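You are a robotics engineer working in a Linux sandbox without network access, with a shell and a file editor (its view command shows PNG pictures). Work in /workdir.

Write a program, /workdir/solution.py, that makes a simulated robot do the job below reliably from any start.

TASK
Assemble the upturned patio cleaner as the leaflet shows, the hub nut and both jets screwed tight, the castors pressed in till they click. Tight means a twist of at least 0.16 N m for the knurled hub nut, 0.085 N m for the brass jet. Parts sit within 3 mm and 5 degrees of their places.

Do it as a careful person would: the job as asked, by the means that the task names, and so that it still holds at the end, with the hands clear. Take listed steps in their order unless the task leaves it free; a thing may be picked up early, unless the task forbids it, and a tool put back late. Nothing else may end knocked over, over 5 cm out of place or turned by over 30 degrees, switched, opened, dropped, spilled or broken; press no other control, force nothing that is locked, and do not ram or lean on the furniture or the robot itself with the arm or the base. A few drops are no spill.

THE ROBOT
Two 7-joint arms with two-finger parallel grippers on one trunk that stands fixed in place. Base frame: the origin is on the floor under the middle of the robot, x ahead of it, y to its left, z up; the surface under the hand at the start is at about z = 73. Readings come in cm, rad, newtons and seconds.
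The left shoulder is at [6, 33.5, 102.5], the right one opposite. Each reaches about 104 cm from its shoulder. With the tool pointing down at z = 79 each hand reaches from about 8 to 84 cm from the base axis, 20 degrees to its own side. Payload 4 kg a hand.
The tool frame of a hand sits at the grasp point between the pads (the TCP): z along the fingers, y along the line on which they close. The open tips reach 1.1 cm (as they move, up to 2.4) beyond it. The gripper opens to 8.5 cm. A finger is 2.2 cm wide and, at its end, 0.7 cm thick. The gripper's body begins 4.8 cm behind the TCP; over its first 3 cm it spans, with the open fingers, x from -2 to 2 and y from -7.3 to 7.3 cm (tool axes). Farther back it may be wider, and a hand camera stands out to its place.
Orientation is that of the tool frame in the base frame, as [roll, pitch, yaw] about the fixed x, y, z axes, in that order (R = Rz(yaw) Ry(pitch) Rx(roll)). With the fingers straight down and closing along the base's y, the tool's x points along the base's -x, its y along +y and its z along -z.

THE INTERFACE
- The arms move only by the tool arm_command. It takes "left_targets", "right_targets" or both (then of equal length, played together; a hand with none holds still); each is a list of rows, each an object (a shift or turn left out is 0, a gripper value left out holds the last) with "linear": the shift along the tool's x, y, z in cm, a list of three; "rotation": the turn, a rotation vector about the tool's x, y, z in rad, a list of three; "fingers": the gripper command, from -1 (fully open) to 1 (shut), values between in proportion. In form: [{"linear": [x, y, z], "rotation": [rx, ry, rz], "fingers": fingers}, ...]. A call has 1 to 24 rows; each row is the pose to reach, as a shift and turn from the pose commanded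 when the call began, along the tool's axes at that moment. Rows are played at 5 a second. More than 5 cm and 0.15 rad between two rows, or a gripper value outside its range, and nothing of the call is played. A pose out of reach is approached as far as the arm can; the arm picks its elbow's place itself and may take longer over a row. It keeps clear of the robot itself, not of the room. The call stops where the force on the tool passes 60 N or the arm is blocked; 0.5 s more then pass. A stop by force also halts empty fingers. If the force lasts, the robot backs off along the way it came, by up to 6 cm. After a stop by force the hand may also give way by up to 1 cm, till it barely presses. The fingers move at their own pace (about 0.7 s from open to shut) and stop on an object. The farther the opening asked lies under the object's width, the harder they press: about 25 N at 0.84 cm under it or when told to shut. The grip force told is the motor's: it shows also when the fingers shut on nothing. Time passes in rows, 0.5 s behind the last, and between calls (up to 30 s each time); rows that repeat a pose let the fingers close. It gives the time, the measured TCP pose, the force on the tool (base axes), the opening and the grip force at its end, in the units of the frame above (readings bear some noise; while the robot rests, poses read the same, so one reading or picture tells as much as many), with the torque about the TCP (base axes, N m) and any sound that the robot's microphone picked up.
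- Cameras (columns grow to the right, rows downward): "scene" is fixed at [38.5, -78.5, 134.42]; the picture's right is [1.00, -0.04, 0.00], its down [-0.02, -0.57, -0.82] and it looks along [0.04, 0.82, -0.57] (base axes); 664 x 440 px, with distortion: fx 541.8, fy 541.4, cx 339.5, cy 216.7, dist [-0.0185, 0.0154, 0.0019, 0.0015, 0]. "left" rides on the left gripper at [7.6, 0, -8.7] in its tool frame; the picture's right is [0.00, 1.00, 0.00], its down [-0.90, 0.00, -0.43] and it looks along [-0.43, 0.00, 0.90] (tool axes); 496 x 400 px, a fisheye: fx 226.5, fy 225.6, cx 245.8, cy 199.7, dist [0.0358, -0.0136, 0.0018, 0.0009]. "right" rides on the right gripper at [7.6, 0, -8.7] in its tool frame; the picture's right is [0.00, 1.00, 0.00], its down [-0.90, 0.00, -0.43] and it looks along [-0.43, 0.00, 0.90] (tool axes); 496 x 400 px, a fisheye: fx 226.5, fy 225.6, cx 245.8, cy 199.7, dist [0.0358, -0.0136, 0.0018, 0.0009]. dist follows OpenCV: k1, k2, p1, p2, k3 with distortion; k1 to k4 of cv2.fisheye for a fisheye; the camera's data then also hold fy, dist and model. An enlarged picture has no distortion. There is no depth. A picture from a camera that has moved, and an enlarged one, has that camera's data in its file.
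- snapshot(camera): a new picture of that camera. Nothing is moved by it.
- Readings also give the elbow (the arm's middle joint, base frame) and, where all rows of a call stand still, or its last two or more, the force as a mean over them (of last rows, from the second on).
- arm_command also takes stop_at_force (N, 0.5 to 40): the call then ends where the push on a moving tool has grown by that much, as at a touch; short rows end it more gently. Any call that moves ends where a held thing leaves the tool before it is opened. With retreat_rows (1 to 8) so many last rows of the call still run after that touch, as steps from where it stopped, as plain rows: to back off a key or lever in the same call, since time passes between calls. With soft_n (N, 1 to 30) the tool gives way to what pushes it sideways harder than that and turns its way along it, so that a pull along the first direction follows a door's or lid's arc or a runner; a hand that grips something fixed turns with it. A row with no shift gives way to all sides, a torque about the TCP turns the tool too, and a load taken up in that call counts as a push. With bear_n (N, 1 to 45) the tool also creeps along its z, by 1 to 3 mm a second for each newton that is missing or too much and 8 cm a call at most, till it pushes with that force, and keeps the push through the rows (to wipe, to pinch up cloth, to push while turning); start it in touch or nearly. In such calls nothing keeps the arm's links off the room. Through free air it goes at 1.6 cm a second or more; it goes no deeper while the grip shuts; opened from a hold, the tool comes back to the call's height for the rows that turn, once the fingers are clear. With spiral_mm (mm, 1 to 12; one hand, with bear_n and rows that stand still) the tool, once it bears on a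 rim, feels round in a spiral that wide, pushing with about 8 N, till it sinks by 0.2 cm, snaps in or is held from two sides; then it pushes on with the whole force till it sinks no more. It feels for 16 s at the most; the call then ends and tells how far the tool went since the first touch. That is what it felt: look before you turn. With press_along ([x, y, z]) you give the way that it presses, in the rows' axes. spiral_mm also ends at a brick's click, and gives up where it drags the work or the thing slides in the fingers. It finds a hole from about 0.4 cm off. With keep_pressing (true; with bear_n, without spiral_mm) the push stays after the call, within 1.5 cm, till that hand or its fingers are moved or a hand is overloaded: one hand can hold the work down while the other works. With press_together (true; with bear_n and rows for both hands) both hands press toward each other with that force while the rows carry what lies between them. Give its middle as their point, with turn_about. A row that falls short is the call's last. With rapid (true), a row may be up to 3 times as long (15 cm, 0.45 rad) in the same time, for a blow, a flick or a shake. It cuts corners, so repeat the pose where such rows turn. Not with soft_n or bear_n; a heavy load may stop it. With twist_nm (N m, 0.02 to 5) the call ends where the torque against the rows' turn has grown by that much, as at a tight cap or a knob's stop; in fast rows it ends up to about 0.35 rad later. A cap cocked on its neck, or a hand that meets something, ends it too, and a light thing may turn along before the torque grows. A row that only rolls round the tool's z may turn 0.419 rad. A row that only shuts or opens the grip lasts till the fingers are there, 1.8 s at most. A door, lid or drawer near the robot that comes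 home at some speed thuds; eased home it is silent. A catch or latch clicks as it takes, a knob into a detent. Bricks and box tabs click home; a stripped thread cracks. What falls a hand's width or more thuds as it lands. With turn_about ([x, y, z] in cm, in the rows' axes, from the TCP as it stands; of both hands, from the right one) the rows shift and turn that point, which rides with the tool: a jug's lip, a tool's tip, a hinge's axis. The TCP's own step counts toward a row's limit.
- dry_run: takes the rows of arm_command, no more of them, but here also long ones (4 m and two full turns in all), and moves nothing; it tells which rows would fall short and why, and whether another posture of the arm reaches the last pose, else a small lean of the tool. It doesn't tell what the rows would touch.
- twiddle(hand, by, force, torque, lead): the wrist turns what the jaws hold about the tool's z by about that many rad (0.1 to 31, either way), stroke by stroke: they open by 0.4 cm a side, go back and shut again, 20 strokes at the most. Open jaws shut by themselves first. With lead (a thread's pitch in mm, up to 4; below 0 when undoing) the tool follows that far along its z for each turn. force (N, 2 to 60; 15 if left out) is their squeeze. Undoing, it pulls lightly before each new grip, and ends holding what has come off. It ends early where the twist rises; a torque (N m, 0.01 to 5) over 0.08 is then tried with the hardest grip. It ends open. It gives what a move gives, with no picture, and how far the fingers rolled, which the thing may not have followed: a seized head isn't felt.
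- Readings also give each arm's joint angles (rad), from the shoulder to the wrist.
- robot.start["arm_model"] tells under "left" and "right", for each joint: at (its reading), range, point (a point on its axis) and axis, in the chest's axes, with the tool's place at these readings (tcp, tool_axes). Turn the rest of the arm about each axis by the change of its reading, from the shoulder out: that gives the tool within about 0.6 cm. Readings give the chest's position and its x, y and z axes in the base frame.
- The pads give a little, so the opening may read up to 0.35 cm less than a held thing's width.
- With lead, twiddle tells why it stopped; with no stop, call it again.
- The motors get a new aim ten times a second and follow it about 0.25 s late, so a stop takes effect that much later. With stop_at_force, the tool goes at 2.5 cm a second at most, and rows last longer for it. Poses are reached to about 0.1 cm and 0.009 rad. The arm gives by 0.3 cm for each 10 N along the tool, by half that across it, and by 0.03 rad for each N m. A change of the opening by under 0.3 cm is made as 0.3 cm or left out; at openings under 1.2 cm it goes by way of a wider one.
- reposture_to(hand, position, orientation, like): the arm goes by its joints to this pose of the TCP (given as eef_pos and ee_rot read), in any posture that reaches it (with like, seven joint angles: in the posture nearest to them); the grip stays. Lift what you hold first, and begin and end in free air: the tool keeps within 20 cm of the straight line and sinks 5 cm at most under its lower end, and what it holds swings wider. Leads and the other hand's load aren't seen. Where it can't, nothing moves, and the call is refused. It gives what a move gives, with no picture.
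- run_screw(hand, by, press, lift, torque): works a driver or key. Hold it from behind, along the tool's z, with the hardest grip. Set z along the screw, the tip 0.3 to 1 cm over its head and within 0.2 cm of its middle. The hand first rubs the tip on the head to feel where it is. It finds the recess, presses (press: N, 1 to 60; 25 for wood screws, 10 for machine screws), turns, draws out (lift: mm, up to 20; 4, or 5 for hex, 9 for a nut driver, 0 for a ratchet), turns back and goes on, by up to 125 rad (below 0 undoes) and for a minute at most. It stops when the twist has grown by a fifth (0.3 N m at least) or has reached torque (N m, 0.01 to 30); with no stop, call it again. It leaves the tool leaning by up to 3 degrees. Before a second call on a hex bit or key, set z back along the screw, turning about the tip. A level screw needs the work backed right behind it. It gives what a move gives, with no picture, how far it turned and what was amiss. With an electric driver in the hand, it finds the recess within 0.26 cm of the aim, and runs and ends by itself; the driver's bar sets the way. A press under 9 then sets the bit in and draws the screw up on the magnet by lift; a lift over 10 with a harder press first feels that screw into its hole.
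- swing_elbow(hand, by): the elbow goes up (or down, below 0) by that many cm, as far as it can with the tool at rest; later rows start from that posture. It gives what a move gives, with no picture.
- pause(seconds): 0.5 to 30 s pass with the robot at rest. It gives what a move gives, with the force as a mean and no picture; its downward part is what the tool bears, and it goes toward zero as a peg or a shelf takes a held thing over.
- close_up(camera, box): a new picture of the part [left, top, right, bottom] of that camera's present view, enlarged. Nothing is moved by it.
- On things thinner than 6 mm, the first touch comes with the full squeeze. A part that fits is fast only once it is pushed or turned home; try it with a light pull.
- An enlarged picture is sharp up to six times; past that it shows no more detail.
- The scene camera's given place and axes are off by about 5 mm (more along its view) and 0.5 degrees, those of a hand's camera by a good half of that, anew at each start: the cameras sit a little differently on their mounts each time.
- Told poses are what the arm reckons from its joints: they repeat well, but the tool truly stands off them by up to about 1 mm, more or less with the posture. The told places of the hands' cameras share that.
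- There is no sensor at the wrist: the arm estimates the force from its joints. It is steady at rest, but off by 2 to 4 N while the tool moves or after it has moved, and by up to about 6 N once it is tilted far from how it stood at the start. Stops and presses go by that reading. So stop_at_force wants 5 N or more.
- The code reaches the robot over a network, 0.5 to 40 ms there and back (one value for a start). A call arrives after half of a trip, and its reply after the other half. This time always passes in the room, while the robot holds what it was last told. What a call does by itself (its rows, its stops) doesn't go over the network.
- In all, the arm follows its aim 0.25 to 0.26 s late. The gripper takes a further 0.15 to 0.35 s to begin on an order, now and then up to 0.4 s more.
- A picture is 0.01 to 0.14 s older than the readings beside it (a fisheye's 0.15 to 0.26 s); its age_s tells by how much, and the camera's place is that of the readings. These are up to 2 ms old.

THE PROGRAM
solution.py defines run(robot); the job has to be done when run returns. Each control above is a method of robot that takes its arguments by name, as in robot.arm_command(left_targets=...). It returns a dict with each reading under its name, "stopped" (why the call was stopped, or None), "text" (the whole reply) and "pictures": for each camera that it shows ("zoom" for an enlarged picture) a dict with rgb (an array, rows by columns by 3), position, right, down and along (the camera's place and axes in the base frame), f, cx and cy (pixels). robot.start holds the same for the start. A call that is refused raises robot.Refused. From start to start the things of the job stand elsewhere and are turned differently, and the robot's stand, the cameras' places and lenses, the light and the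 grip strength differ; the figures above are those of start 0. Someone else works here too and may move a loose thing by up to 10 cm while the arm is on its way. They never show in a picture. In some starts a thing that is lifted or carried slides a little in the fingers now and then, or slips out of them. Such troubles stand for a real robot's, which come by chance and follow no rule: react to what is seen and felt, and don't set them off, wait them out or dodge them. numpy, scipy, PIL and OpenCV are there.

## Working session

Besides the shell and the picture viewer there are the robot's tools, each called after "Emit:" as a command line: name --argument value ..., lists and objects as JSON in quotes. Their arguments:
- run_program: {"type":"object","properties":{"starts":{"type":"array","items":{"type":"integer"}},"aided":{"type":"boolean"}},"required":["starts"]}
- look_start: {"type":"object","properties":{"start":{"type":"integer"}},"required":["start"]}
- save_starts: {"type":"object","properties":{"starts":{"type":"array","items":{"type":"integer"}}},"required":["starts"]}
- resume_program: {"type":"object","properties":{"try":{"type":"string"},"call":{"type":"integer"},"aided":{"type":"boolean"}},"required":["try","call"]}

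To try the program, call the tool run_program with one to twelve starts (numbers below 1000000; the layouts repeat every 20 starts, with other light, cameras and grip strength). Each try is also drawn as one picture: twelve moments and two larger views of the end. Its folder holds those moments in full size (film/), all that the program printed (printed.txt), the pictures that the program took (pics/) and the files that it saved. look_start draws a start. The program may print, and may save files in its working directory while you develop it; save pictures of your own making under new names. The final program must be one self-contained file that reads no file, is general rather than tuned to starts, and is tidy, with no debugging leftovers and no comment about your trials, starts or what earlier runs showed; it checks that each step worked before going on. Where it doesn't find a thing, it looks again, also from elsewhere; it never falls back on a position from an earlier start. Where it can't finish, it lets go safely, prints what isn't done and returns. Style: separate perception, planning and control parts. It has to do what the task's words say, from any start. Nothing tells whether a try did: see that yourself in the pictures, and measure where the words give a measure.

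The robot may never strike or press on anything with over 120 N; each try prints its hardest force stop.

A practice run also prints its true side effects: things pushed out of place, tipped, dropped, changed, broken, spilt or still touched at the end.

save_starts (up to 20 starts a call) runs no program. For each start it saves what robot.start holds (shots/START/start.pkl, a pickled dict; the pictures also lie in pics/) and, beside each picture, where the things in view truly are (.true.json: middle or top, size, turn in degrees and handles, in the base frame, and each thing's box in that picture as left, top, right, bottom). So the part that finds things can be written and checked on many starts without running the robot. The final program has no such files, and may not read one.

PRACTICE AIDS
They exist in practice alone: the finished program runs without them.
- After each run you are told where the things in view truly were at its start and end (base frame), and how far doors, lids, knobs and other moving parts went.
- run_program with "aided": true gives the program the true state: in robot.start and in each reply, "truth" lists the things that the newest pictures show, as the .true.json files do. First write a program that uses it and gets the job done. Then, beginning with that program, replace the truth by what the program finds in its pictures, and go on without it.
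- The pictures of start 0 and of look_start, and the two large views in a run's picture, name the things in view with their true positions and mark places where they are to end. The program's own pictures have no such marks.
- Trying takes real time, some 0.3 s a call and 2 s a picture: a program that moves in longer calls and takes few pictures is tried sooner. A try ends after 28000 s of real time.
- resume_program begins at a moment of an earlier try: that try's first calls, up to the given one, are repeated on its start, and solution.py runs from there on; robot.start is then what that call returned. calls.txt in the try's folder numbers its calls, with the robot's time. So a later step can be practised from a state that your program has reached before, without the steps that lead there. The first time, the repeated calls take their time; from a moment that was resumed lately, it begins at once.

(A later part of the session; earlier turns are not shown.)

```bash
    """Heights over the table of what a hand has to keep off."""

    def __init__(self, things, clutter, spared=()):
        heights = np.zeros(MAP_SIZE, np.float32)
        for thing in things:
            points = apply(thing.pose, thing.kind.shape.cloud)
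            np.maximum.at(heights, map_cells(points), (points[:, 2] - TABLE).astype(np.float32))
        self.everything = cv2.dilate(np.maximum(heights, clutter), disc(1.0 / MAP_CELL))
        for point in spared:
            cv2.circle(heights, tuple(int(cell) for cell in map_cells(point))[::-1], round(2.35 / MAP_CELL), 0.0, -1)
        self.tight = cv2.dilate(heights, disc(0.2 / MAP_CELL))
        self.roomy = cv2.dilate(heights, disc(0.8 / MAP_CELL))
        self.clutter = cv2.dilate(clutter, disc(0.4 / MAP_CELL))

    def costs(self, points):
        """For each set of points: infinite if it touches something, else more the less room it has."""
        cells, heights = map_cells(points), points[..., 2] - TABLE
        tight, roomy, clutter = ((layer[cells] - heights).max(-1) for layer in (self.tight, self.roomy, self.clutter))
        return np.where(tight > -0.04, np.inf, 1.5 * np.clip(roomy, 0, 1) + 2.0 * np.clip(clutter, 0, 4))

    def headroom(self, points):
        return (points[..., 2] - TABLE - self.everything[map_cells(points)]).min()


def spread(poses, points):
    """The points as carried by each of the poses."""
    return points @ poses[:, :3, :3].transpose(0, 2, 1) + poses[:, None, :3, 3]


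class Planner:
    """Chooses arms, grasps and ways for one state of the bench."""

    def __init__(self, bench, without=None, seats=()):
        self.bench = bench
        self.relief = Relief([thing for thing in bench.things if thing is not without], bench.clutter,
                             [apply(bench.deck.pose, seat.place[:3, 3]) for seat in seats])
        self.placings = {}

    def costs(self, arm, tools, *gaps):
        """The cost of coming straight down to each of these tool poses; infinite where that can't be done."""
        tools = np.array(tools)
        costs = self.relief.costs(spread(tools, hand_points(*(round(gap, 1) for gap in gaps))))
        wrists = tools[:, :3, 3] - WRIST * tools[:, :3, 2]
        costs[(wrists[:, 0] < 18) | (arm.sign * wrists[:, 1] < -36)] = np.inf
        free = np.flatnonzero(np.isfinite(costs))
        if len(free):
            above = shift(z=HOVER) @ tools[free]
            joints, margin = arm.kinematics.solve(above)
            margin = np.minimum(margin, arm.kinematics.solve(tools[free], joints)[1])
            eyes = spread(above, np.array([EYE]))[:, 0] - tools[free, :3, 3]
            steepness = np.arccos(unit(eyes)[:, 2])
            costs[free] += (np.where(margin < 0.12, np.inf, 3 * np.maximum(0.5 - margin, 0))
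                            + 0.5 * (1 + tools[free, 2, 2]) + 0.6 * np.maximum(steepness - 0.6, 0)
                            + 0.04 * abs(joints - arm.joints).sum(1)
                            + 0.01 * np.maximum(-arm.sign * wrists[free, 1], 0))
        return costs

    def placing(self, arm, grasp, goals):
        """The best goal for a part held in this grasp, and its cost."""
        key = (arm.side, (grasp.tool.round(2) + 0.0).tobytes(), id(goals))
        if key not in self.placings:
            tools = [raised(goal.pose @ grasp.tool, goal.seat.slack if goal.seat else 0.0) for goal in goals]
            costs = self.costs(arm, tools, grasp.width, grasp.width + 1.0) + [goal.cost for goal in goals]
            self.placings[key] = (goals[costs.argmin()], costs.min(), goals)
        return self.placings[key][:2]

    def transfer(self, arms, part, goals):
        """The cheapest way to take a part to one of the goals in one go, or None."""
        options = list(grasps(part, self.bench.ground(part.middle), goals[0].pose))
        moves = []
        for arm, (spare, extra) in itertools.product(arms if options else (), ((1.4, 0.0), (0.7, 0.7))):
            if any(move.cost < 1.5 + extra for move in moves if move.arm is arm):
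                continue
            width = max(grasp.width for grasp in options)
            costs = self.costs(arm, [part.pose @ grasp.tool for grasp in options], width, width + spare)
            costs += [grasp.cost + extra + 0.2 * arm.parked for grasp in options]
            for index in np.argsort(costs)[:6]:
                if np.isfinite(costs[index]):
                    goal, cost = self.placing(arm, options[index], goals)
                    grasp = dataclasses.replace(options[index], spare=spare)
                    moves.append(Move(arm, part, grasp, goal, costs[index] + cost))
        return min((move for move in moves if np.isfinite(move.cost)), key=lambda move: move.cost, default=None)

    def free_spots(self, kind, near):
        """Places on the table with room for a part, the roomiest and nearest first."""
        room = cv2.distanceTransform((self.relief.everything == 0).astype(np.uint8), cv2.DIST_L2, 5) * MAP_CELL
        spots = grid(span(26, 64, 1.0), span(-32, 36, 1.0), [TABLE])
        spots = spots[room[map_cells(spots)] > kind.radius + 0.3]
        worth = np.minimum(room[map_cells(spots)], kind.radius + 4) - 0.05 * np.linalg.norm(spots - near, axis=1)
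        chosen = []
        for spot in spots[np.argsort(-worth)]:
            if len(chosen) < 5 and all(np.linalg.norm(spot - other) > 10 for other in chosen):
                chosen.append(spot)
        return chosen

    def stopovers(self, arms, part, goals):
        """Poses on the table from which the part can go straight to a goal, each with the cost of that."""
        likeness = [np.dot(rest[2, :3], part.pose[2, :3]) for rest in part.kind.rests]
        rests = [rest for rest, like in zip(part.kind.rests, likeness) if like > max(likeness) - 1e-6]
        found = []
        for spot in self.free_spots(part.kind, part.middle):
            for rest in rests[::math.ceil(len(rests) / 8)]:
                onward = self.transfer(arms, Thing(part.kind, shift(*spot) @ rest), goals)
                if onward:
                    found.append(Goal(onward.part.pose, cost=onward.cost))
            if len(found) >= 6:
                break
        return found

    def route(self, arm, target):
        """How far to rise before crossing to a pose, and the postures to cross through; None if out of reach."""
        points = np.vstack([hand_points(round(arm.gap, 1)), arm.load_points()])
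        best = None
        for height in (0.0, 12.0, 17.0, 22.0, 28.0):
            rises = [max(0.0, TABLE + height - apply(pose, points)[:, 2].min()) for pose in (arm.pose, target)]
            start, start_margin = arm.kinematics.solve([raised(arm.pose, rises[0])], arm.joints)
            end, end_margin = arm.kinematics.solve([raised(target, rises[1])])
            if min(start_margin[0], end_margin[0]) < 0:
                continue
            headroom = self.relief.headroom(spread(arm.kinematics.forward(np.linspace(start[0], end[0], 30))[0], points))
            ends = min(self.relief.headroom(apply(pose, points)) for pose in (arm.pose, target))
            if best is None or headroom > best[0] + 0.5:
                steps = max(1, math.ceil(abs(end - start)[0, :6].max() / 0.7))
                best = headroom, rises, np.linspace(start[0], end[0], steps + 1)[1:]
            if headroom > min(2.0, ends - 0.3):
                break
        return best and best[1:]
E
cat > src/h_control.py <<'E'


# ======================================================================================
# Control
# ======================================================================================

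class Setback(Exception):
    """A step didn't go as planned. If the bench may have changed, it has to be looked over again."""

    def __init__(self, reason, changed=True):
        super().__init__(reason)
        self.changed = changed


class Link:
    """The robot's controls, its newest readings and the clicks heard."""

    def __init__(self, robot):
        self.robot = robot
        self.readings = robot.start
        self.still = False
        self.clicks = 0

    def call(self, control, **arguments):
        try:
            reply = getattr(self.robot, control)(**arguments)
        except self.robot.Refused as refusal:
            raise Setback(f"{control} was refused: {refusal}", changed=False) from refusal
        if control != "close_up":
            self.readings, self.still = reply, control == "pause"
        self.clicks += any("heard" in line and ("snap" in line or "click" in line)
                           for line in reply["text"].splitlines())
        return reply


@dataclasses.dataclass(eq=False)
class Load:
    kind: Kind
    grasp: Grasp
    origin: np.ndarray


class Arm:
    """One arm with its gripper and camera."""

    def __init__(self, link, side):
        start = link.readings
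        self.link, self.side, self.sign = link, side, 1 if side == "left" else -1
        chest = frame(start["chest position"], Rotation.from_matrix(np.transpose(start["chest axes"])).as_matrix())
        self.kinematics = Kinematics(start["arm_model"][side], chest)
        self.lens = start["pictures"][side]
        self.camera = inverse(self.pose) @ camera_pose(self.lens)
        self.mount, self.mount_match = np.eye(4), 0.0
        self.load = None
        self.parked = False

    def reading(self, name):
        return self.link.readings[f"{self.side}_{name}"]

    @property
    def pose(self):
        return frame(self.reading("eef_pos"), Rotation.from_euler("xyz", self.reading("ee_rot")).as_matrix())

    @property
    def joints(self):
        return np.array(self.reading("joint angles"))

    @property
    def gap(self):
        return self.reading("finger_gap")

    @property
    def held(self):
        """The part in the fingers, where it is believed to be."""
        return Thing(self.load.kind, self.pose @ inverse(self.load.grasp.tool))

    def load_points(self):
        if self.load is None:
            return np.zeros((0, 3))
        return apply(inverse(self.load.grasp.tool), self.load.kind.shape.cloud[::7])

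    def move(self, control, **arguments):
        """Make a call that moves this arm, and notice if its load is gone."""
        reply = self.link.call(control, **arguments)
        self.parked = False
        if self.load and self.gap < self.load.grasp.width - 0.7:
            name, self.load = self.load.kind.name, None
            raise Setback(f"the {name} left the fingers")
        return reply

    def play(self, rows, **options):
        return self.move("arm_command", **{f"{self.side}_targets": rows}, **options)

    def line(self, target, step=2.5, touch=None, about=None):
        """Go straight to a pose; tells whether a touch of that many newtons, or anything else, stopped it."""
        pivot = np.eye(4) if about is None else shift(*apply(inverse(self.pose), about))
        options = {"stop_at_force": touch} if touch else {}
        if about is not None:
            options["turn_about"] = pivot[:3, 3].tolist()
        for _ in range(8):
            way = inverse(self.pose @ pivot) @ target @ pivot
            linear, spin = way[:3, 3], rotation_vector(way)
            count = max(1, math.ceil(max(np.linalg.norm(linear) / step, np.linalg.norm(spin) / 0.12)))
            rows = [{"linear": (linear * share).tolist(), "rotation": (spin * share).tolist()}
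                    for share in np.arange(1, min(count, 23) + 1) / count]
            if self.play(rows + rows[-1:], **options)["stopped"]:
                return True
            if count <= 23:
                break
        return False

    def reach(self, target, step=2.5, touch=12.0):
        """Go straight to a pose through what should be free air."""
        if self.line(target, step, touch):
            raise Setback(f"the {self.side} hand was stopped: {self.link.readings['stopped']}")
        if distance(self.pose, target) > 0.6:
            raise Setback(f"the {self.side} hand fell short", changed=False)

    def rise(self, height):
        if height > 0.05:
            self.line(raised(self.pose, height), 2.0)

    def cross(self, rises, postures, target):
        """Follow a planned route: up, through the postures, and down to the pose."""
        self.rise(rises[0])
        poses = [*self.kinematics.forward(postures)[0][:-1], raised(target, rises[1])]
        for pose, joints in zip(poses, postures):
            reply = self.move("reposture_to", hand=self.side, position=pose[:3, 3].tolist(), like=joints.tolist(),
                              orientation=Rotation.from_matrix(pose[:3, :3]).as_euler("xyz").tolist())
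            if reply["stopped"]:
                raise Setback(f"the {self.side} arm was stopped: {reply['stopped']}")
        if rises[1] > 0:
            self.reach(target)

    def set_gap(self, gap):
        if gap > self.gap + 0.3:
            self.load = None
        if abs(gap - self.gap) > 0.2:
            self.play([{"fingers": float(np.clip(1 - 2 * gap / OPEN, -1, 1))}] * 2)

    def bear(self, force, rows, spiral=None):
        """Push straight down with this force, first feeling round for a hole if a spiral's width is given."""
        options = {"spiral_mm": spiral} if spiral else {}
        return self.play([{"linear": [0.0, 0.0, 0.0]}] * rows, bear_n=force,
                         press_along=(-self.pose[2, :3]).tolist(), **options)

    def twiddle(self, angle, twist):
        """Screw what is between the fingers by up to this angle; tells whether the twist was reached."""
        self.load = None
        reply = self.move("twiddle", hand=self.side, by=angle, torque=twist, lead=math.copysign(THREAD_LEAD_MM, angle))
        return "rose to the torque" in (reply["stopped"] or "")

    def look(self, point, radius, covers=()):
        """An enlarged picture of what lies within a radius of a point."""
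        if not self.link.still:
            self.link.call("pause", seconds=0.5)
        local = apply(inverse(self.pose @ self.camera @ self.mount), point)
        middle = (self.lens["cx"], self.lens["cy"]) + self.lens["f"] * unit(local[:2]) * math.acos(unit(local)[2])
        half = max(30.0, self.lens["f"] * math.atan2(radius, np.linalg.norm(local)))
        size = np.array(self.lens["rgb"].shape[1::-1])
        middle = np.clip(middle, half, size - half)
        box = [int(value) for value in (*(middle - half), *(middle + half))]
        picture = self.link.call("close_up", camera=self.side, box=box)["pictures"]["zoom"]
        return View(picture, self.mount, [*covers, *(apply(self.pose, corners) for corners in finger_corners(self.gap))])

    def calibrate(self):
        """Find how the camera sits on the hand from pictures of the open fingers."""
        views = [self.look(apply(self.pose, (0, side * 4.6, 0.3)), 2.6) for side in (-1, 1)]
        for view in views:
            view.pose = view.pose @ inverse(self.mount)
            view.clear[3:-3, 3:-3] = 1
        mount, score = find_mount(views, self.pose)
        if score > self.mount_match:
            self.mount, self.mount_match = mount, score
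E
cat > src/i_task.py <<'E'


# ======================================================================================
# The job
# ======================================================================================

SURVEY_HEIGHT = 98.0
STATIONS = {"left": [(35, 31), (59, 31), (59, 11), (35, 11)], "right": [(35, -28), (59, -28), (59, -9), (35, -9)]}
SURVEY_SHIFTS = [(0, 0), (-3, 4), (-1, -4)]
SETBACKS_ALLOWED = 7


class Job:
    def __init__(self, robot):
        self.link = Link(robot)
        self.arms = [Arm(self.link, side) for side in STATIONS]
        self.bench = Bench()
        self.done = set()
        self.surveys = 0

    # Getting about

    def park(self, arm):
        if not arm.parked:
            self.cross(arm, pointing_down((32, arm.sign * 50, 104), math.pi))
            arm.parked = True

    def cross(self, arm, target):
        route = Planner(self.bench).route(arm, target)
        if route is None:
            raise Setback(f"the {arm.side} arm can't reach its pose", changed=False)
        arm.cross(*route, target)

    def lift(self, arm):
        """Rise until the hand and its load are above the deck and all on it."""
        points = np.vstack([hand_points(round(arm.gap, 1)), arm.load_points()])
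        arm.rise(TABLE + HOVER - apply(arm.pose, points)[:, 2].min())

    def travel(self, arm, target):
        """Go to a pose over the table, with the other arm out of the way."""
        for other in self.arms:
            if other is not arm:
                self.lift(other)
                self.park(other)
        if math.hypot(*difference(arm.pose, target)[:2]) < 1.5 and angle_between(arm.pose, target) < 0.2:
            arm.reach(target)
            return
        self.lift(arm)
        points = np.vstack([hand_points(round(arm.gap, 1)), arm.load_points()])
        spare = max(0.0, TABLE + HOVER - apply(target, points)[:, 2].min())
        self.cross(arm, raised(target, spare))
        if spare > 0.3:
            arm.reach(target)

    # Looking

    def survey(self):
        """Look over the whole table, each time from other places."""
        offset = SURVEY_SHIFTS[self.surveys % len(SURVEY_SHIFTS)]
        self.surveys += 1
        wide, close = [], []
        for arm in sorted(self.arms, key=lambda arm: arm.parked):
            for station in STATIONS[arm.side]:
                below = np.r_[np.add(station, offset), TABLE]
                self.travel(arm, pointing_down((below[0] - EYE[0], below[1], SURVEY_HEIGHT), math.pi))
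                arm.set_gap(OPEN)
                if arm.mount_match < 0.88:
                    arm.calibrate()
                wide.append(arm.look(below, 18.5))
                close += [arm.look(below + corner, 9.0) for corner in grid((-6.5, 6.5), (-5.5, 5.5), [0.0])]
        missing = [seat.kind for step in STEPS for seat in step if seat not in self.bench.fitted]
        if not self.bench.update(wide, close, {kind: missing.count(kind) for kind in missing}):
            raise Setback("the deck isn't to be seen")

    def look_at_part(self, arm, part):
        """Bring a loose part's pose up to date from where the hand is."""
        kind = part.kind
        view = arm.look(part.middle, kind.radius + 1.8)
        screens = [thing.screen for thing in self.bench.things if thing is not part and thing.away(part.middle) < 20]
        seen = settle(kind, part.pose, [view], screens, (0.2, 0.12, 0.07, 0.04, 0.025, 0.02))
        if seen.score < 0.55:
            tile = np.r_[part.middle[:2], self.bench.ground(part.middle)]
            seen = max([seen, *search(kind, [view], [tile], 1.5, screens)], key=lambda thing: thing.score)
        if seen.score < 0.42:
            raise Setback(f"the {kind.name} isn't where it was seen")
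        part.pose, part.score = seen.pose, seen.score

    def look_in_hand(self, arm):
        held = arm.held
        seen = find_held(held.kind, held.pose, arm.pose, arm.look(held.middle, min(held.kind.radius + 1.0, 6.0)))
        if seen.score < 0.35:
            raise Setback(f"the {held.kind.name} can't be made out in the fingers", changed=False)
        arm.load.grasp.tool = inverse(seen.pose) @ arm.pose

    def look_at_seat(self, arm, seat, screens, reach=0.7):
        """Bring the deck's pose up to date, as this arm sees it at a seat; gives the picture."""
        bench = self.bench
        view = arm.look(apply(bench.deck.pose, seat.place[:3, 3] + UP), 3.8)
        screens = [*screens, (Shape(BOWL), bench.deck.pose)]
        pose, score = find_near(bench.assembly(seat), bench.deck.pose, seat.place[:3, 3], view, screens, reach)
        if score < 0.35:
            raise Setback(f"the {seat.kind.name}'s seat isn't where it was seen")
        moved = apply(pose, seat.place[:3, 3]) - apply(bench.deck.pose, seat.place[:3, 3])
        bench.deck.pose = shift(*moved) @ bench.deck.pose
        if not any(fitted.kind is BAR for fitted in bench.fitted):
            bench.vote_on_key(pose, view, screens)
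        return view

    def inspect(self, arm, seat):
        """Look how the part stands on its seat, and note that; gives its pose in the seat's frame."""
        bench, kind = self.bench, seat.kind
        view = self.look_at_seat(arm, seat, [(kind.shape, bench.deck.pose @ bench.fitted[seat])], 0.3)
        screens = [(Shape(BOWL, *bench.assembly(seat).solids), bench.deck.pose)]
        home = bench.deck.pose @ seat.place
        stiffness = held_to((0.15, 0.15, 0.4), (0.05, 0.05, 0.3))
        stood = (bench.deck.pose @ bench.fitted[seat])[:3, :3]
        turns = yaws(4, math.pi / 3) if kind is JET else [np.eye(4)]
        guesses = []
        for yaw in turns:
            pose, offsets = frame(home[:3, 3], stood) @ yaw, np.outer(span(-0.1, seat.entry + 0.3, 0.05), UP)
            scores = scan(kind.shape, pose, [view], offsets, 0.05, screens)
            pose = refine(kind.shape, shift(*offsets[scores.argmax()]) @ pose, [view], stiffness,
                          (0.1, 0.06, 0.04, 0.025, 0.015), screens, 0.08)
            guesses.append(Thing(kind, pose, match(kind.shape, pose, [view], screens, 0.08)))
        seen = max(guesses, key=lambda thing: thing.score)
        stance = inverse(home) @ seen.pose
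        if seen.score < 0.35 or math.hypot(*stance[:2, 3]) > 0.3 or stance[2, 3] > seat.slack + 0.25 or lean(stance) > 0.15:
            del bench.fitted[seat]
            if seen.score >= 0.35:
                bench.loose.append(seen)
            raise Setback(f"the {kind.name} doesn't sit right", changed=seen.score < 0.35)
        bench.fitted[seat] = seat.place @ stance
        return stance

    # Handling

    def choose(self, seats):
        """A loose part for one of these seats, and the goals of its next move."""
        parts = [part for part in self.bench.loose if part.kind is seats[0].kind]
        if not parts:
            raise Setback(f"no {seats[0].kind.name} is to be seen")
        goals = seat_goals(self.bench.deck, seats)
        planners = [(Planner(self.bench, part, seats), part) for part in parts]
        options = [(planner.transfer(self.arms, part, goals), goals) for planner, part in planners]
        for planner, part in planners:
            if not any(move and move.cost < 4.5 for move, _ in options):
                stops = planner.stopovers(self.arms, part, goals)
                options.append((stops and planner.transfer(self.arms, part, stops), stops))
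        options = [(move, goals) for move, goals in options if move]
        if not options:
            raise Setback(f"there is no way to take the {seats[0].kind.name}")
        return min(options, key=lambda option: option[0].cost)

    def pick(self, move, goals, seats):
        """Close in on a part, looking on the way, and take it."""
        arm, part = move.arm, move.part
        heights = [HOVER, 3.0]
        for _ in range(6):
            aimed = part.pose @ move.grasp.tool
            self.travel(arm, raised(aimed, heights[0]))
            arm.set_gap(OPEN if heights.pop(0) == HOVER else move.grasp.width + move.grasp.spare)
            self.look_at_part(arm, part)
            move = Planner(self.bench, part, seats).transfer([arm], part, goals)
            if move is None:
                raise Setback(f"the {part.kind.name} lies otherwise than planned for", changed=False)
            tool = part.pose @ move.grasp.tool
            if distance(tool, aimed) > 1.5 or angle_between(tool, aimed) > 0.2:
                heights = [HOVER, 3.0]
            if not heights:
                break
        else:
            raise Setback(f"the {part.kind.name} doesn't look the same twice")
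        arm.set_gap(move.grasp.width + move.grasp.spare)
        arm.reach(raised(tool, 2.0))
        if arm.line(tool, 0.4, touch=7.0):
            if distance(arm.pose, tool) > 0.35:
                raise Setback(f"a finger met something at the {part.kind.name}")
            arm.line(raised(arm.pose, 0.15))
        grasp = dataclasses.replace(move.grasp, tool=inverse(part.pose) @ arm.pose)
        arm.set_gap(0.0)
        if not -0.45 < arm.gap - grasp.width < 0.3:
            raise Setback(f"the fingers missed the {part.kind.name}")
        grasp.tool = shift(*grasp.tool[:3, 1] * np.dot(
            part.kind.grips[0].place[:3, 3] - grasp.tool[:3, 3], grasp.tool[:3, 1])) @ grasp.tool
        self.bench.loose.remove(part)
        arm.load = Load(part.kind, grasp, part.pose)
        self.lift(arm)
        return arm

    def let_go(self, arm):
        """Open the fingers a little, and rise clear of the part."""
        arm.set_gap(arm.gap + 1.1)
        arm.rise(4.0)

    def lay_down(self, arm, goals):
        """Put the held part on the table, in one of these poses if it can be."""
        goal, cost = Planner(self.bench).placing(arm, arm.load.grasp, goals)
        pose = goal.pose if np.isfinite(cost) else arm.load.origin
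        self.travel(arm, raised(pose @ arm.load.grasp.tool, 2.0))
        arm.line(raised(pose @ arm.load.grasp.tool, -0.05), 0.2, touch=6.0)
        self.bench.loose.append(arm.held)
        self.let_go(arm)

    def aim(self, arm, seats):
        """Carry the held part to just over a seat, looking at both on the way; gives the goal."""
        def best_goal():
            goal, cost = Planner(self.bench, seats=seats).placing(arm, arm.load.grasp, seat_goals(self.bench.deck, seats))
            if not np.isfinite(cost):
                raise Setback(f"the {arm.load.kind.name} can't be fitted as it is held", changed=False)
            return goal

        goal, near = best_goal(), False
        for _ in range(6):
            seats = [goal.seat]
            aimed = goal.pose @ arm.load.grasp.tool
            self.travel(arm, raised(aimed, goal.seat.entry + 2.0 if near else TABLE + HOVER - goal.pose[2, 3]))
            self.look_in_hand(arm)
            self.look_at_seat(arm, goal.seat, [arm.held.screen], 0.3 if near else 0.8)
            goal = best_goal()
            tool = goal.pose @ arm.load.grasp.tool
            if near and distance(tool, aimed) < 0.4 and angle_between(tool, aimed) < 0.1:
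                return goal
            near = distance(tool, aimed) < 1.5 and angle_between(tool, aimed) < 0.2
        raise Setback(f"the {arm.load.kind.name} can't be lined up with its seat", changed=False)

    def insert(self, arm, seats):
        """Set the held part on one of the seats, as far as it goes without fastening, and let go."""
        goal = self.aim(arm, seats)
        seat, home = goal.seat, goal.pose @ arm.load.grasp.tool

        def height():
            return arm.pose[2, 3] - home[2, 3] - seat.slack

        arm.reach(raised(home, seat.entry + 0.35), 1.0)
        arm.line(raised(home, seat.slack - 0.15), 0.1 if seat.twist else 0.25, touch=6.0)
        if not seat.twist:
            for _ in range(3):
                if height() > 0.3:
                    arm.bear(9.0, 3, spiral=4.0)
            if height() > 0.3:
                raise Setback(f"the {seat.kind.name} doesn't go onto its seat", changed=False)
            if seat.kind is not CASTOR:
                arm.bear(15.0, 8)
        self.bench.fitted[seat] = inverse(self.bench.deck.pose) @ arm.held.pose
        self.let_go(arm)
        return seat

    def come_over(self, seat, tools, *gaps):
        """Bring a hand over a fitted part, above the cheapest of these tool poses; gives the arm and its index."""
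        planner = Planner(self.bench, seats=[seat])
        costs = np.array([planner.costs(arm, tools, *gaps) + arm.parked for arm in self.arms])
        if not np.isfinite(costs.min()):
            raise Setback(f"no hand can get at the {seat.kind.name}", changed=False)
        side, index = np.unravel_index(costs.argmin(), costs.shape)
        self.travel(self.arms[side], raised(tools[index], 5.0))
        return self.arms[side], index

    def screw(self, seat):
        """Screw a part down until its twist is reached."""
        kind, bench = seat.kind, self.bench
        width = kind.grips[0].width

        def tools():
            pose = bench.deck.pose @ bench.fitted[seat]
            height = (bench.deck.pose @ seat.place)[2, 3] + (0.95 if kind is JET else 0.4) + tip_depth(width)
            return [pointing_down((*apply(pose, kind.middle)[:2], height), heading(pose[:3, 0]) + index * math.pi / 3)
                    for index in range(6)]

        arm, _ = self.come_over(seat, tools(), width, width + 1.2)
        tight = False
        for _ in range(8):
            stance = self.inspect(arm, seat)
            if tight and stance[2, 3] < 0.22:
                return
            tool = min(tools(), key=lambda tool: angle_between(tool, arm.pose))
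            arm.set_gap(width + 1.2)
            arm.reach(raised(tool, 2.5))
            arm.reach(tool, 0.5, touch=8.0)
            tight = arm.twiddle(14.0, seat.twist) and arm.twiddle(1.0, seat.twist)
            arm.set_gap(width + 1.2)
            arm.reach(raised(frame(arm.pose[:3, 3], tool), 5.0))
        raise Setback(f"the {kind.name} doesn't screw down", changed=False)

    def swivel(self, seat):
        """Turn a castor that stands in its socket so that it trails as the leaflet shows."""
        bench, grip = self.bench, CASTOR.grips[0]
        wanted = seat.place @ turn(z=trailing_yaw(bench.deck))

        def tool(pose, side):
            pose = bench.deck.pose @ pose
            return pointing_down(apply(pose, WHEEL[:3, 3]) + (tip_depth(grip.width) - 0.5) * UP,
                                 heading(pose[:3, 0]) + side * QUARTER)

        for _ in range(3):
            angle = wrap(heading(wanted[:3, 0]) - heading(bench.fitted[seat][:3, 0]))
            if abs(angle) < 0.06:
                return
            planner = Planner(bench, seats=[seat])
            options = []
            for arm, side, sweep in itertools.product(self.arms, (1, -1), (angle, angle - math.copysign(2 * math.pi, angle))):
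                tools = [tool(bench.fitted[seat] @ turn(z=share * sweep), side) for share in np.linspace(0, 1, 9)]
                joints = arm.kinematics.solve(tools[:1])[0][0]
                if abs(joints[6] - sweep) < 2.85:
                    cost = planner.costs(arm, tools, grip.width, grip.width + 0.8).max()
                    options.append((cost + arm.parked + 0.2 * abs(sweep), arm, side, sweep))
            cost, arm, side, sweep = min(options, key=lambda option: option[0], default=(np.inf, None, 0, 0))
            if not np.isfinite(cost):
                return
            self.travel(arm, raised(tool(bench.fitted[seat], side), 5.0))
            self.inspect(arm, seat)
            sweep += wrap(heading(wanted[:3, 0]) - heading(bench.fitted[seat][:3, 0]) - sweep)
            arm.set_gap(grip.width + 0.9)
            arm.reach(tool(bench.fitted[seat], side), 0.6, touch=8.0)
            arm.set_gap(grip.width - 0.4)
            stem = apply(bench.deck.pose @ bench.fitted[seat], (0, 0, 2))
            for _ in range(3):
                arm.line(shift(*stem) @ turn(z=sweep / 3) @ shift(*-stem) @ arm.pose, touch=15.0, about=stem)
            bench.fitted[seat] = bench.fitted[seat] @ turn(z=sweep)
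            self.let_go(arm)
            self.inspect(arm, seat)

    def press(self, seat):
        """Press a castor's wheel with the shut fingers until it clicks."""
        def tool(yaw):
            top = apply(self.bench.deck.pose @ self.bench.fitted[seat], (-0.6, 0, WHEEL[2, 3] + 1.5))
            return pointing_down(top + tip_depth(0.0) * UP, yaw)

        angles = np.arange(12) * math.pi / 6
        arm, index = self.come_over(seat, [raised(tool(yaw), 0.2) for yaw in angles], 0.0)
        for force in (28.0, 36.0, 44.0):
            arm.set_gap(4.0)
            self.inspect(arm, seat)
            clicks = self.link.clicks
            arm.set_gap(0.0)
            arm.reach(raised(tool(angles[index]), 0.6), 1.0)
            arm.line(raised(tool(angles[index]), -0.3), 0.15, touch=6.0)
            arm.bear(force, 12)
            arm.reach(raised(tool(angles[index]), 5.0), touch=None)
            if self.link.clicks > clicks:
                arm.set_gap(4.0)
                self.inspect(arm, seat)
                return
        raise Setback("the castor doesn't click", changed=False)

    # The steps

    def advance(self, step):
        """Do the next piece of work on one of the leaflet's steps."""
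        started = [seat for seat in step if seat in self.bench.fitted and seat not in self.done]
        if not started:
            seats = [seat for seat in step if seat not in self.done]
            move, goals = self.choose(seats)
            arm = self.pick(move, goals, seats)
            if move.goal.seat is None:
                self.lay_down(arm, goals)
                return
            started = [self.insert(arm, seats)]
            self.inspect(arm, started[0])
        seat = started[0]
        if seat.twist:
            self.screw(seat)
        elif seat.kind is CASTOR:
            self.swivel(seat)
            self.press(seat)
        self.done.add(seat)
        print(f"Fitted: {seat.kind.name}")

    def free_hands(self):
        """Put down whatever is held, and raise both hands."""
        for arm in self.arms:
            if arm.load:
                self.lift(arm)
                kind = arm.load.kind
                spots = Planner(self.bench).free_spots(kind, arm.load.origin[:3, 3])
                goals = [Goal(shift(*spot) @ rest) for spot in spots[:3] for rest in kind.rests[::3]]
                self.lay_down(arm, goals or [Goal(arm.load.origin)])
            elif arm.pose[2, 3] < TABLE + HOVER and arm.gap > 0.5:
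                arm.set_gap(arm.gap + 0.6)
            self.lift(arm)

    def work(self):
        """Take the steps in their order, recovering from setbacks while there is hope."""
        stale, upset = True, False
        for step in STEPS:
            setbacks = 0
            for _ in range(8 * len(step) + SETBACKS_ALLOWED):
                if self.done.issuperset(step) or setbacks > SETBACKS_ALLOWED:
                    break
                try:
                    if upset:
                        self.free_hands()
                    if stale:
                        self.survey()
                    stale = upset = False
                    self.advance(step)
                except Setback as setback:
                    print(f"Setback: {setback}")
                    setbacks, upset, stale = setbacks + 1, True, stale or setback.changed
            if not self.done.issuperset(step):
                return

    def finish(self):
        """Leave the hands empty and clear, and tell what isn't done."""
        for tidy in (self.free_hands, *(functools.partial(self.park, arm) for arm in self.arms)):
            try:
                tidy()
            except Setback as setback:
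                print(f"Setback: {setback}")
        missing = [seat.kind.name for step in STEPS for seat in step if seat not in self.done]
        print(f"Not done: {', '.join(missing)}" if missing else "The patio cleaner is assembled.")


def run(robot):
    job = Job(robot)
    try:
        job.work()
    finally:
        job.finish()
E
cat > dev/hooks.py <<'E'


# ---- development hooks ----
import time as _time, pickle as _pickle, builtins as _b, os as _os
np.set_printoptions(suppress=True, precision=2, linewidth=200)
_J = {}
_log = open('log.txt', 'w')
def _say(*a):
    j = _J.get('job'); _b.print(f"[{_J.get('n',0)} {j.link.readings['clock'] if j else 0:.0f}s c{_time.process_time()-_J.setdefault('t0',_time.process_time()):.0f}]", *a, file=_log, flush=True)
def print(*a):
    _say('***', *a)
    if 'Fitted' not in a[0]: _b.print(f"[{_J.get('n',0)}]", *a)
def _wrap(owner, name, after):
    f = getattr(owner, name) if owner is not None else globals()[name]
    def g(*a, **k):
        r = f(*a, **k); after(r, *a, **k); return r
    if owner is None: globals()[name] = g
    else: setattr(owner, name, g)
def _draw(tag, view, shape, pose, screens=()):
    im = np.ascontiguousarray(view.rgb[:, :, ::-1]).copy()
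    p, _ = visible_edges(shape, pose, view, 0.1, screens)
    for u in view.project(apply(pose, p)) if len(p) else (): cv2.circle(im, (int(round(u[0])), int(round(u[1]))), 1, (0, 255, 255), -1)
    cv2.putText(im, f"{_J.get('n',0)} {tag}", (3, 14), 0, .5, (255, 0, 255), 1)
    cv2.imwrite(f"v{_J.get('n',0):04d}_{tag.split()[0]}.jpg", im, [1, 80])
def _init(r, job, robot): _J['job'] = job
_wrap(Job, '__init__', _init)
def _call(r, link, control, **k):
    _J['n'] = _J.get('n', 0) + 1
    if 'truth' in r:
        for t in r['truth']: _J.setdefault('truth', {})[t['name'], _J['n'] if False else 0] = t
    extra = [l for l in r['text'].split('\n') if not l.startswith(('left_', 'right_', 'clock', 'chest')) and 'joints allow' not in l and l.strip()]
    side = k.get('hand') or ('left' if 'left_targets' in k else 'right')
    if control == 'twiddle' or 'bear_n' in k or (control != 'close_up' and (r.get('stopped') or any('heard' in l for l in extra))):
        _say('  ', control, {a: b for a, b in k.items() if a in ('bear_n', 'spiral_mm', 'stop_at_force', 'by')}, r[side + '_eef_pos'], 'F', r[side + '_wrist_force'], 'gap', r[side + '_finger_gap'], ' | '.join(extra)[:330])
_wrap(Link, 'call', _call)
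def _update(r, b, wide, close, wanted):
    _say('survey', r, 'votes', round(b.key_votes, 2), [f"{t.kind.name} {t.middle[0]:.1f},{t.middle[1]:.1f},{t.middle[2]:.1f} {math.degrees(heading(t.pose[:3,0])):.0f} s{t.score:.2f}" for t in b.things if t.score != 1])
    _pickle.dump(dict(things=[(t.kind.name, t.pose, t.score) for t in b.things], clutter=b.clutter.astype(np.float16), mounts={a.side: a.mount for a in _J['job'].arms}), open(f"bench{_J['n']}.pkl", 'wb'))
_wrap(Bench, 'update', _update)
_wrap(Arm, 'calibrate', lambda r, a: _say('mount', a.side, difference(a.mount, np.eye(4))[:3], round(a.mount_match, 2)))
def _tilt(T): return f"tilt {math.degrees(math.acos(-T[2,2])):.0f}{'u' if T[2,0]>0 else 'd'} camyaw {math.degrees(heading(T[:3,0])):.0f}"
def _choose(r, job, seats):
    m = r[0]; _say('CHOOSE', m.part.kind.name, m.part.middle, m.arm.side, f'cost {m.cost:.2f} grasp {m.grasp.cost:.2f} spare {m.grasp.spare}', 'pick', _tilt(m.part.pose @ m.grasp.tool), 'place', _tilt(m.goal.pose @ m.grasp.tool), m.goal.pose[:3, 3], 'seat' if m.goal.seat else 'STOPOVER')
_wrap(Job, 'choose', _choose)
_last = {}
def _look(r, arm, *a, **k): _last['view'] = r
_wrap(Arm, 'look', _look)
_lap = Job.look_at_part
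def _look_at_part(job, arm, part):
    before = part.pose.copy()
    try: _lap(job, arm, part)
    finally:
        _say(' part', part.kind.name, f's{part.score:.2f}', difference(part.pose @ shift(*part.kind.middle), before @ shift(*part.kind.middle))); _draw('part ' + part.kind.name, _last['view'], part.kind.shape, part.pose)
Job.look_at_part = _look_at_part
def _held(r, kind, expected, tool, view):
    d = difference(inverse(tool) @ r.pose @ shift(*kind.middle), inverse(tool) @ expected @ shift(*kind.middle))
    _say(' held', f's{r.score:.2f}', d, 'gap', [a.gap for a in _J['job'].arms if a.load]); _draw(f'held {r.score:.2f}', view, kind.shape, r.pose)
_wrap(None, 'find_held', _held)
def _near(r, shape, expected, pivot, view, screens, reach):
    _say(' seat', f's{r[1]:.2f}', difference(r[0] @ shift(*pivot), expected @ shift(*pivot)), f'deckz {r[0][2,3]:.2f}'); _draw(f'seat {r[1]:.2f}', view, shape, r[0], screens)
_wrap(None, 'find_near', _near)
_ins = Job.inspect
def _inspect(job, arm, seat):
    n = len(job.bench.loose)
    try: return _ins(job, arm, seat)
    finally:
        b = job.bench; pose = b.deck.pose @ b.fitted[seat] if seat in b.fitted else b.loose[-1].pose if len(b.loose) > n else None
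        if pose is not None:
            st = inverse(b.deck.pose @ seat.place) @ pose; sc = [(Shape(BOWL, *b.assembly(seat).solids), b.deck.pose)]
            _say(' stance', seat.kind.name, st[:3, 3], f'lean {lean(st):.3f} yaw {math.degrees(heading(st[:3,0])):.0f} s{match(seat.kind.shape, pose, [_last["view"]], sc, .08):.2f}'); _draw('stance', _last['view'], seat.kind.shape, pose, sc)
Job.inspect = _inspect
_lg = Job.let_go
def _let_go(job, arm):
    if arm.load:
        for seat, p in job.bench.fitted.items():
            if seat not in job.done: _say(' release', (inverse(seat.place) @ p)[:3, 3], 'F', arm.reading('wrist_force'))
    _lg(job, arm)
Job.let_go = _let_go
E
cat > tools/build.sh <<'E'
cd /workdir; cat src/*.py > solution.py; [ "$1" = final ] || cat dev/hooks.py >> solution.py; [ -n "$2" ] && cat $2 >> solution.py; python3 -c "import ast;ast.parse(open('solution.py').read())"; wc -l solution.py
E
sh tools/build.sh; python3 -m pyflakes solution.py 2>/dev/null | head; cp /tmp/mounts3.pkl dev/; python3 /tmp/g.py /tmp/m.png 1 3 6
```

```text
1909 solution.py
1 0.76 [('far', [0.85, 0.79]), ('nea', [0.86, 0.81])] 8.3 4.3 0.5
3 0.71 [('far', [0.83, 0.8]), ('nea', [0.86, 0.77])] 5.1 7.1 0.5
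6 0.79 [('far', [0.87, 0.82]), ('nea', [0.89, 0.79])] 4.4 4.8 0.8
```

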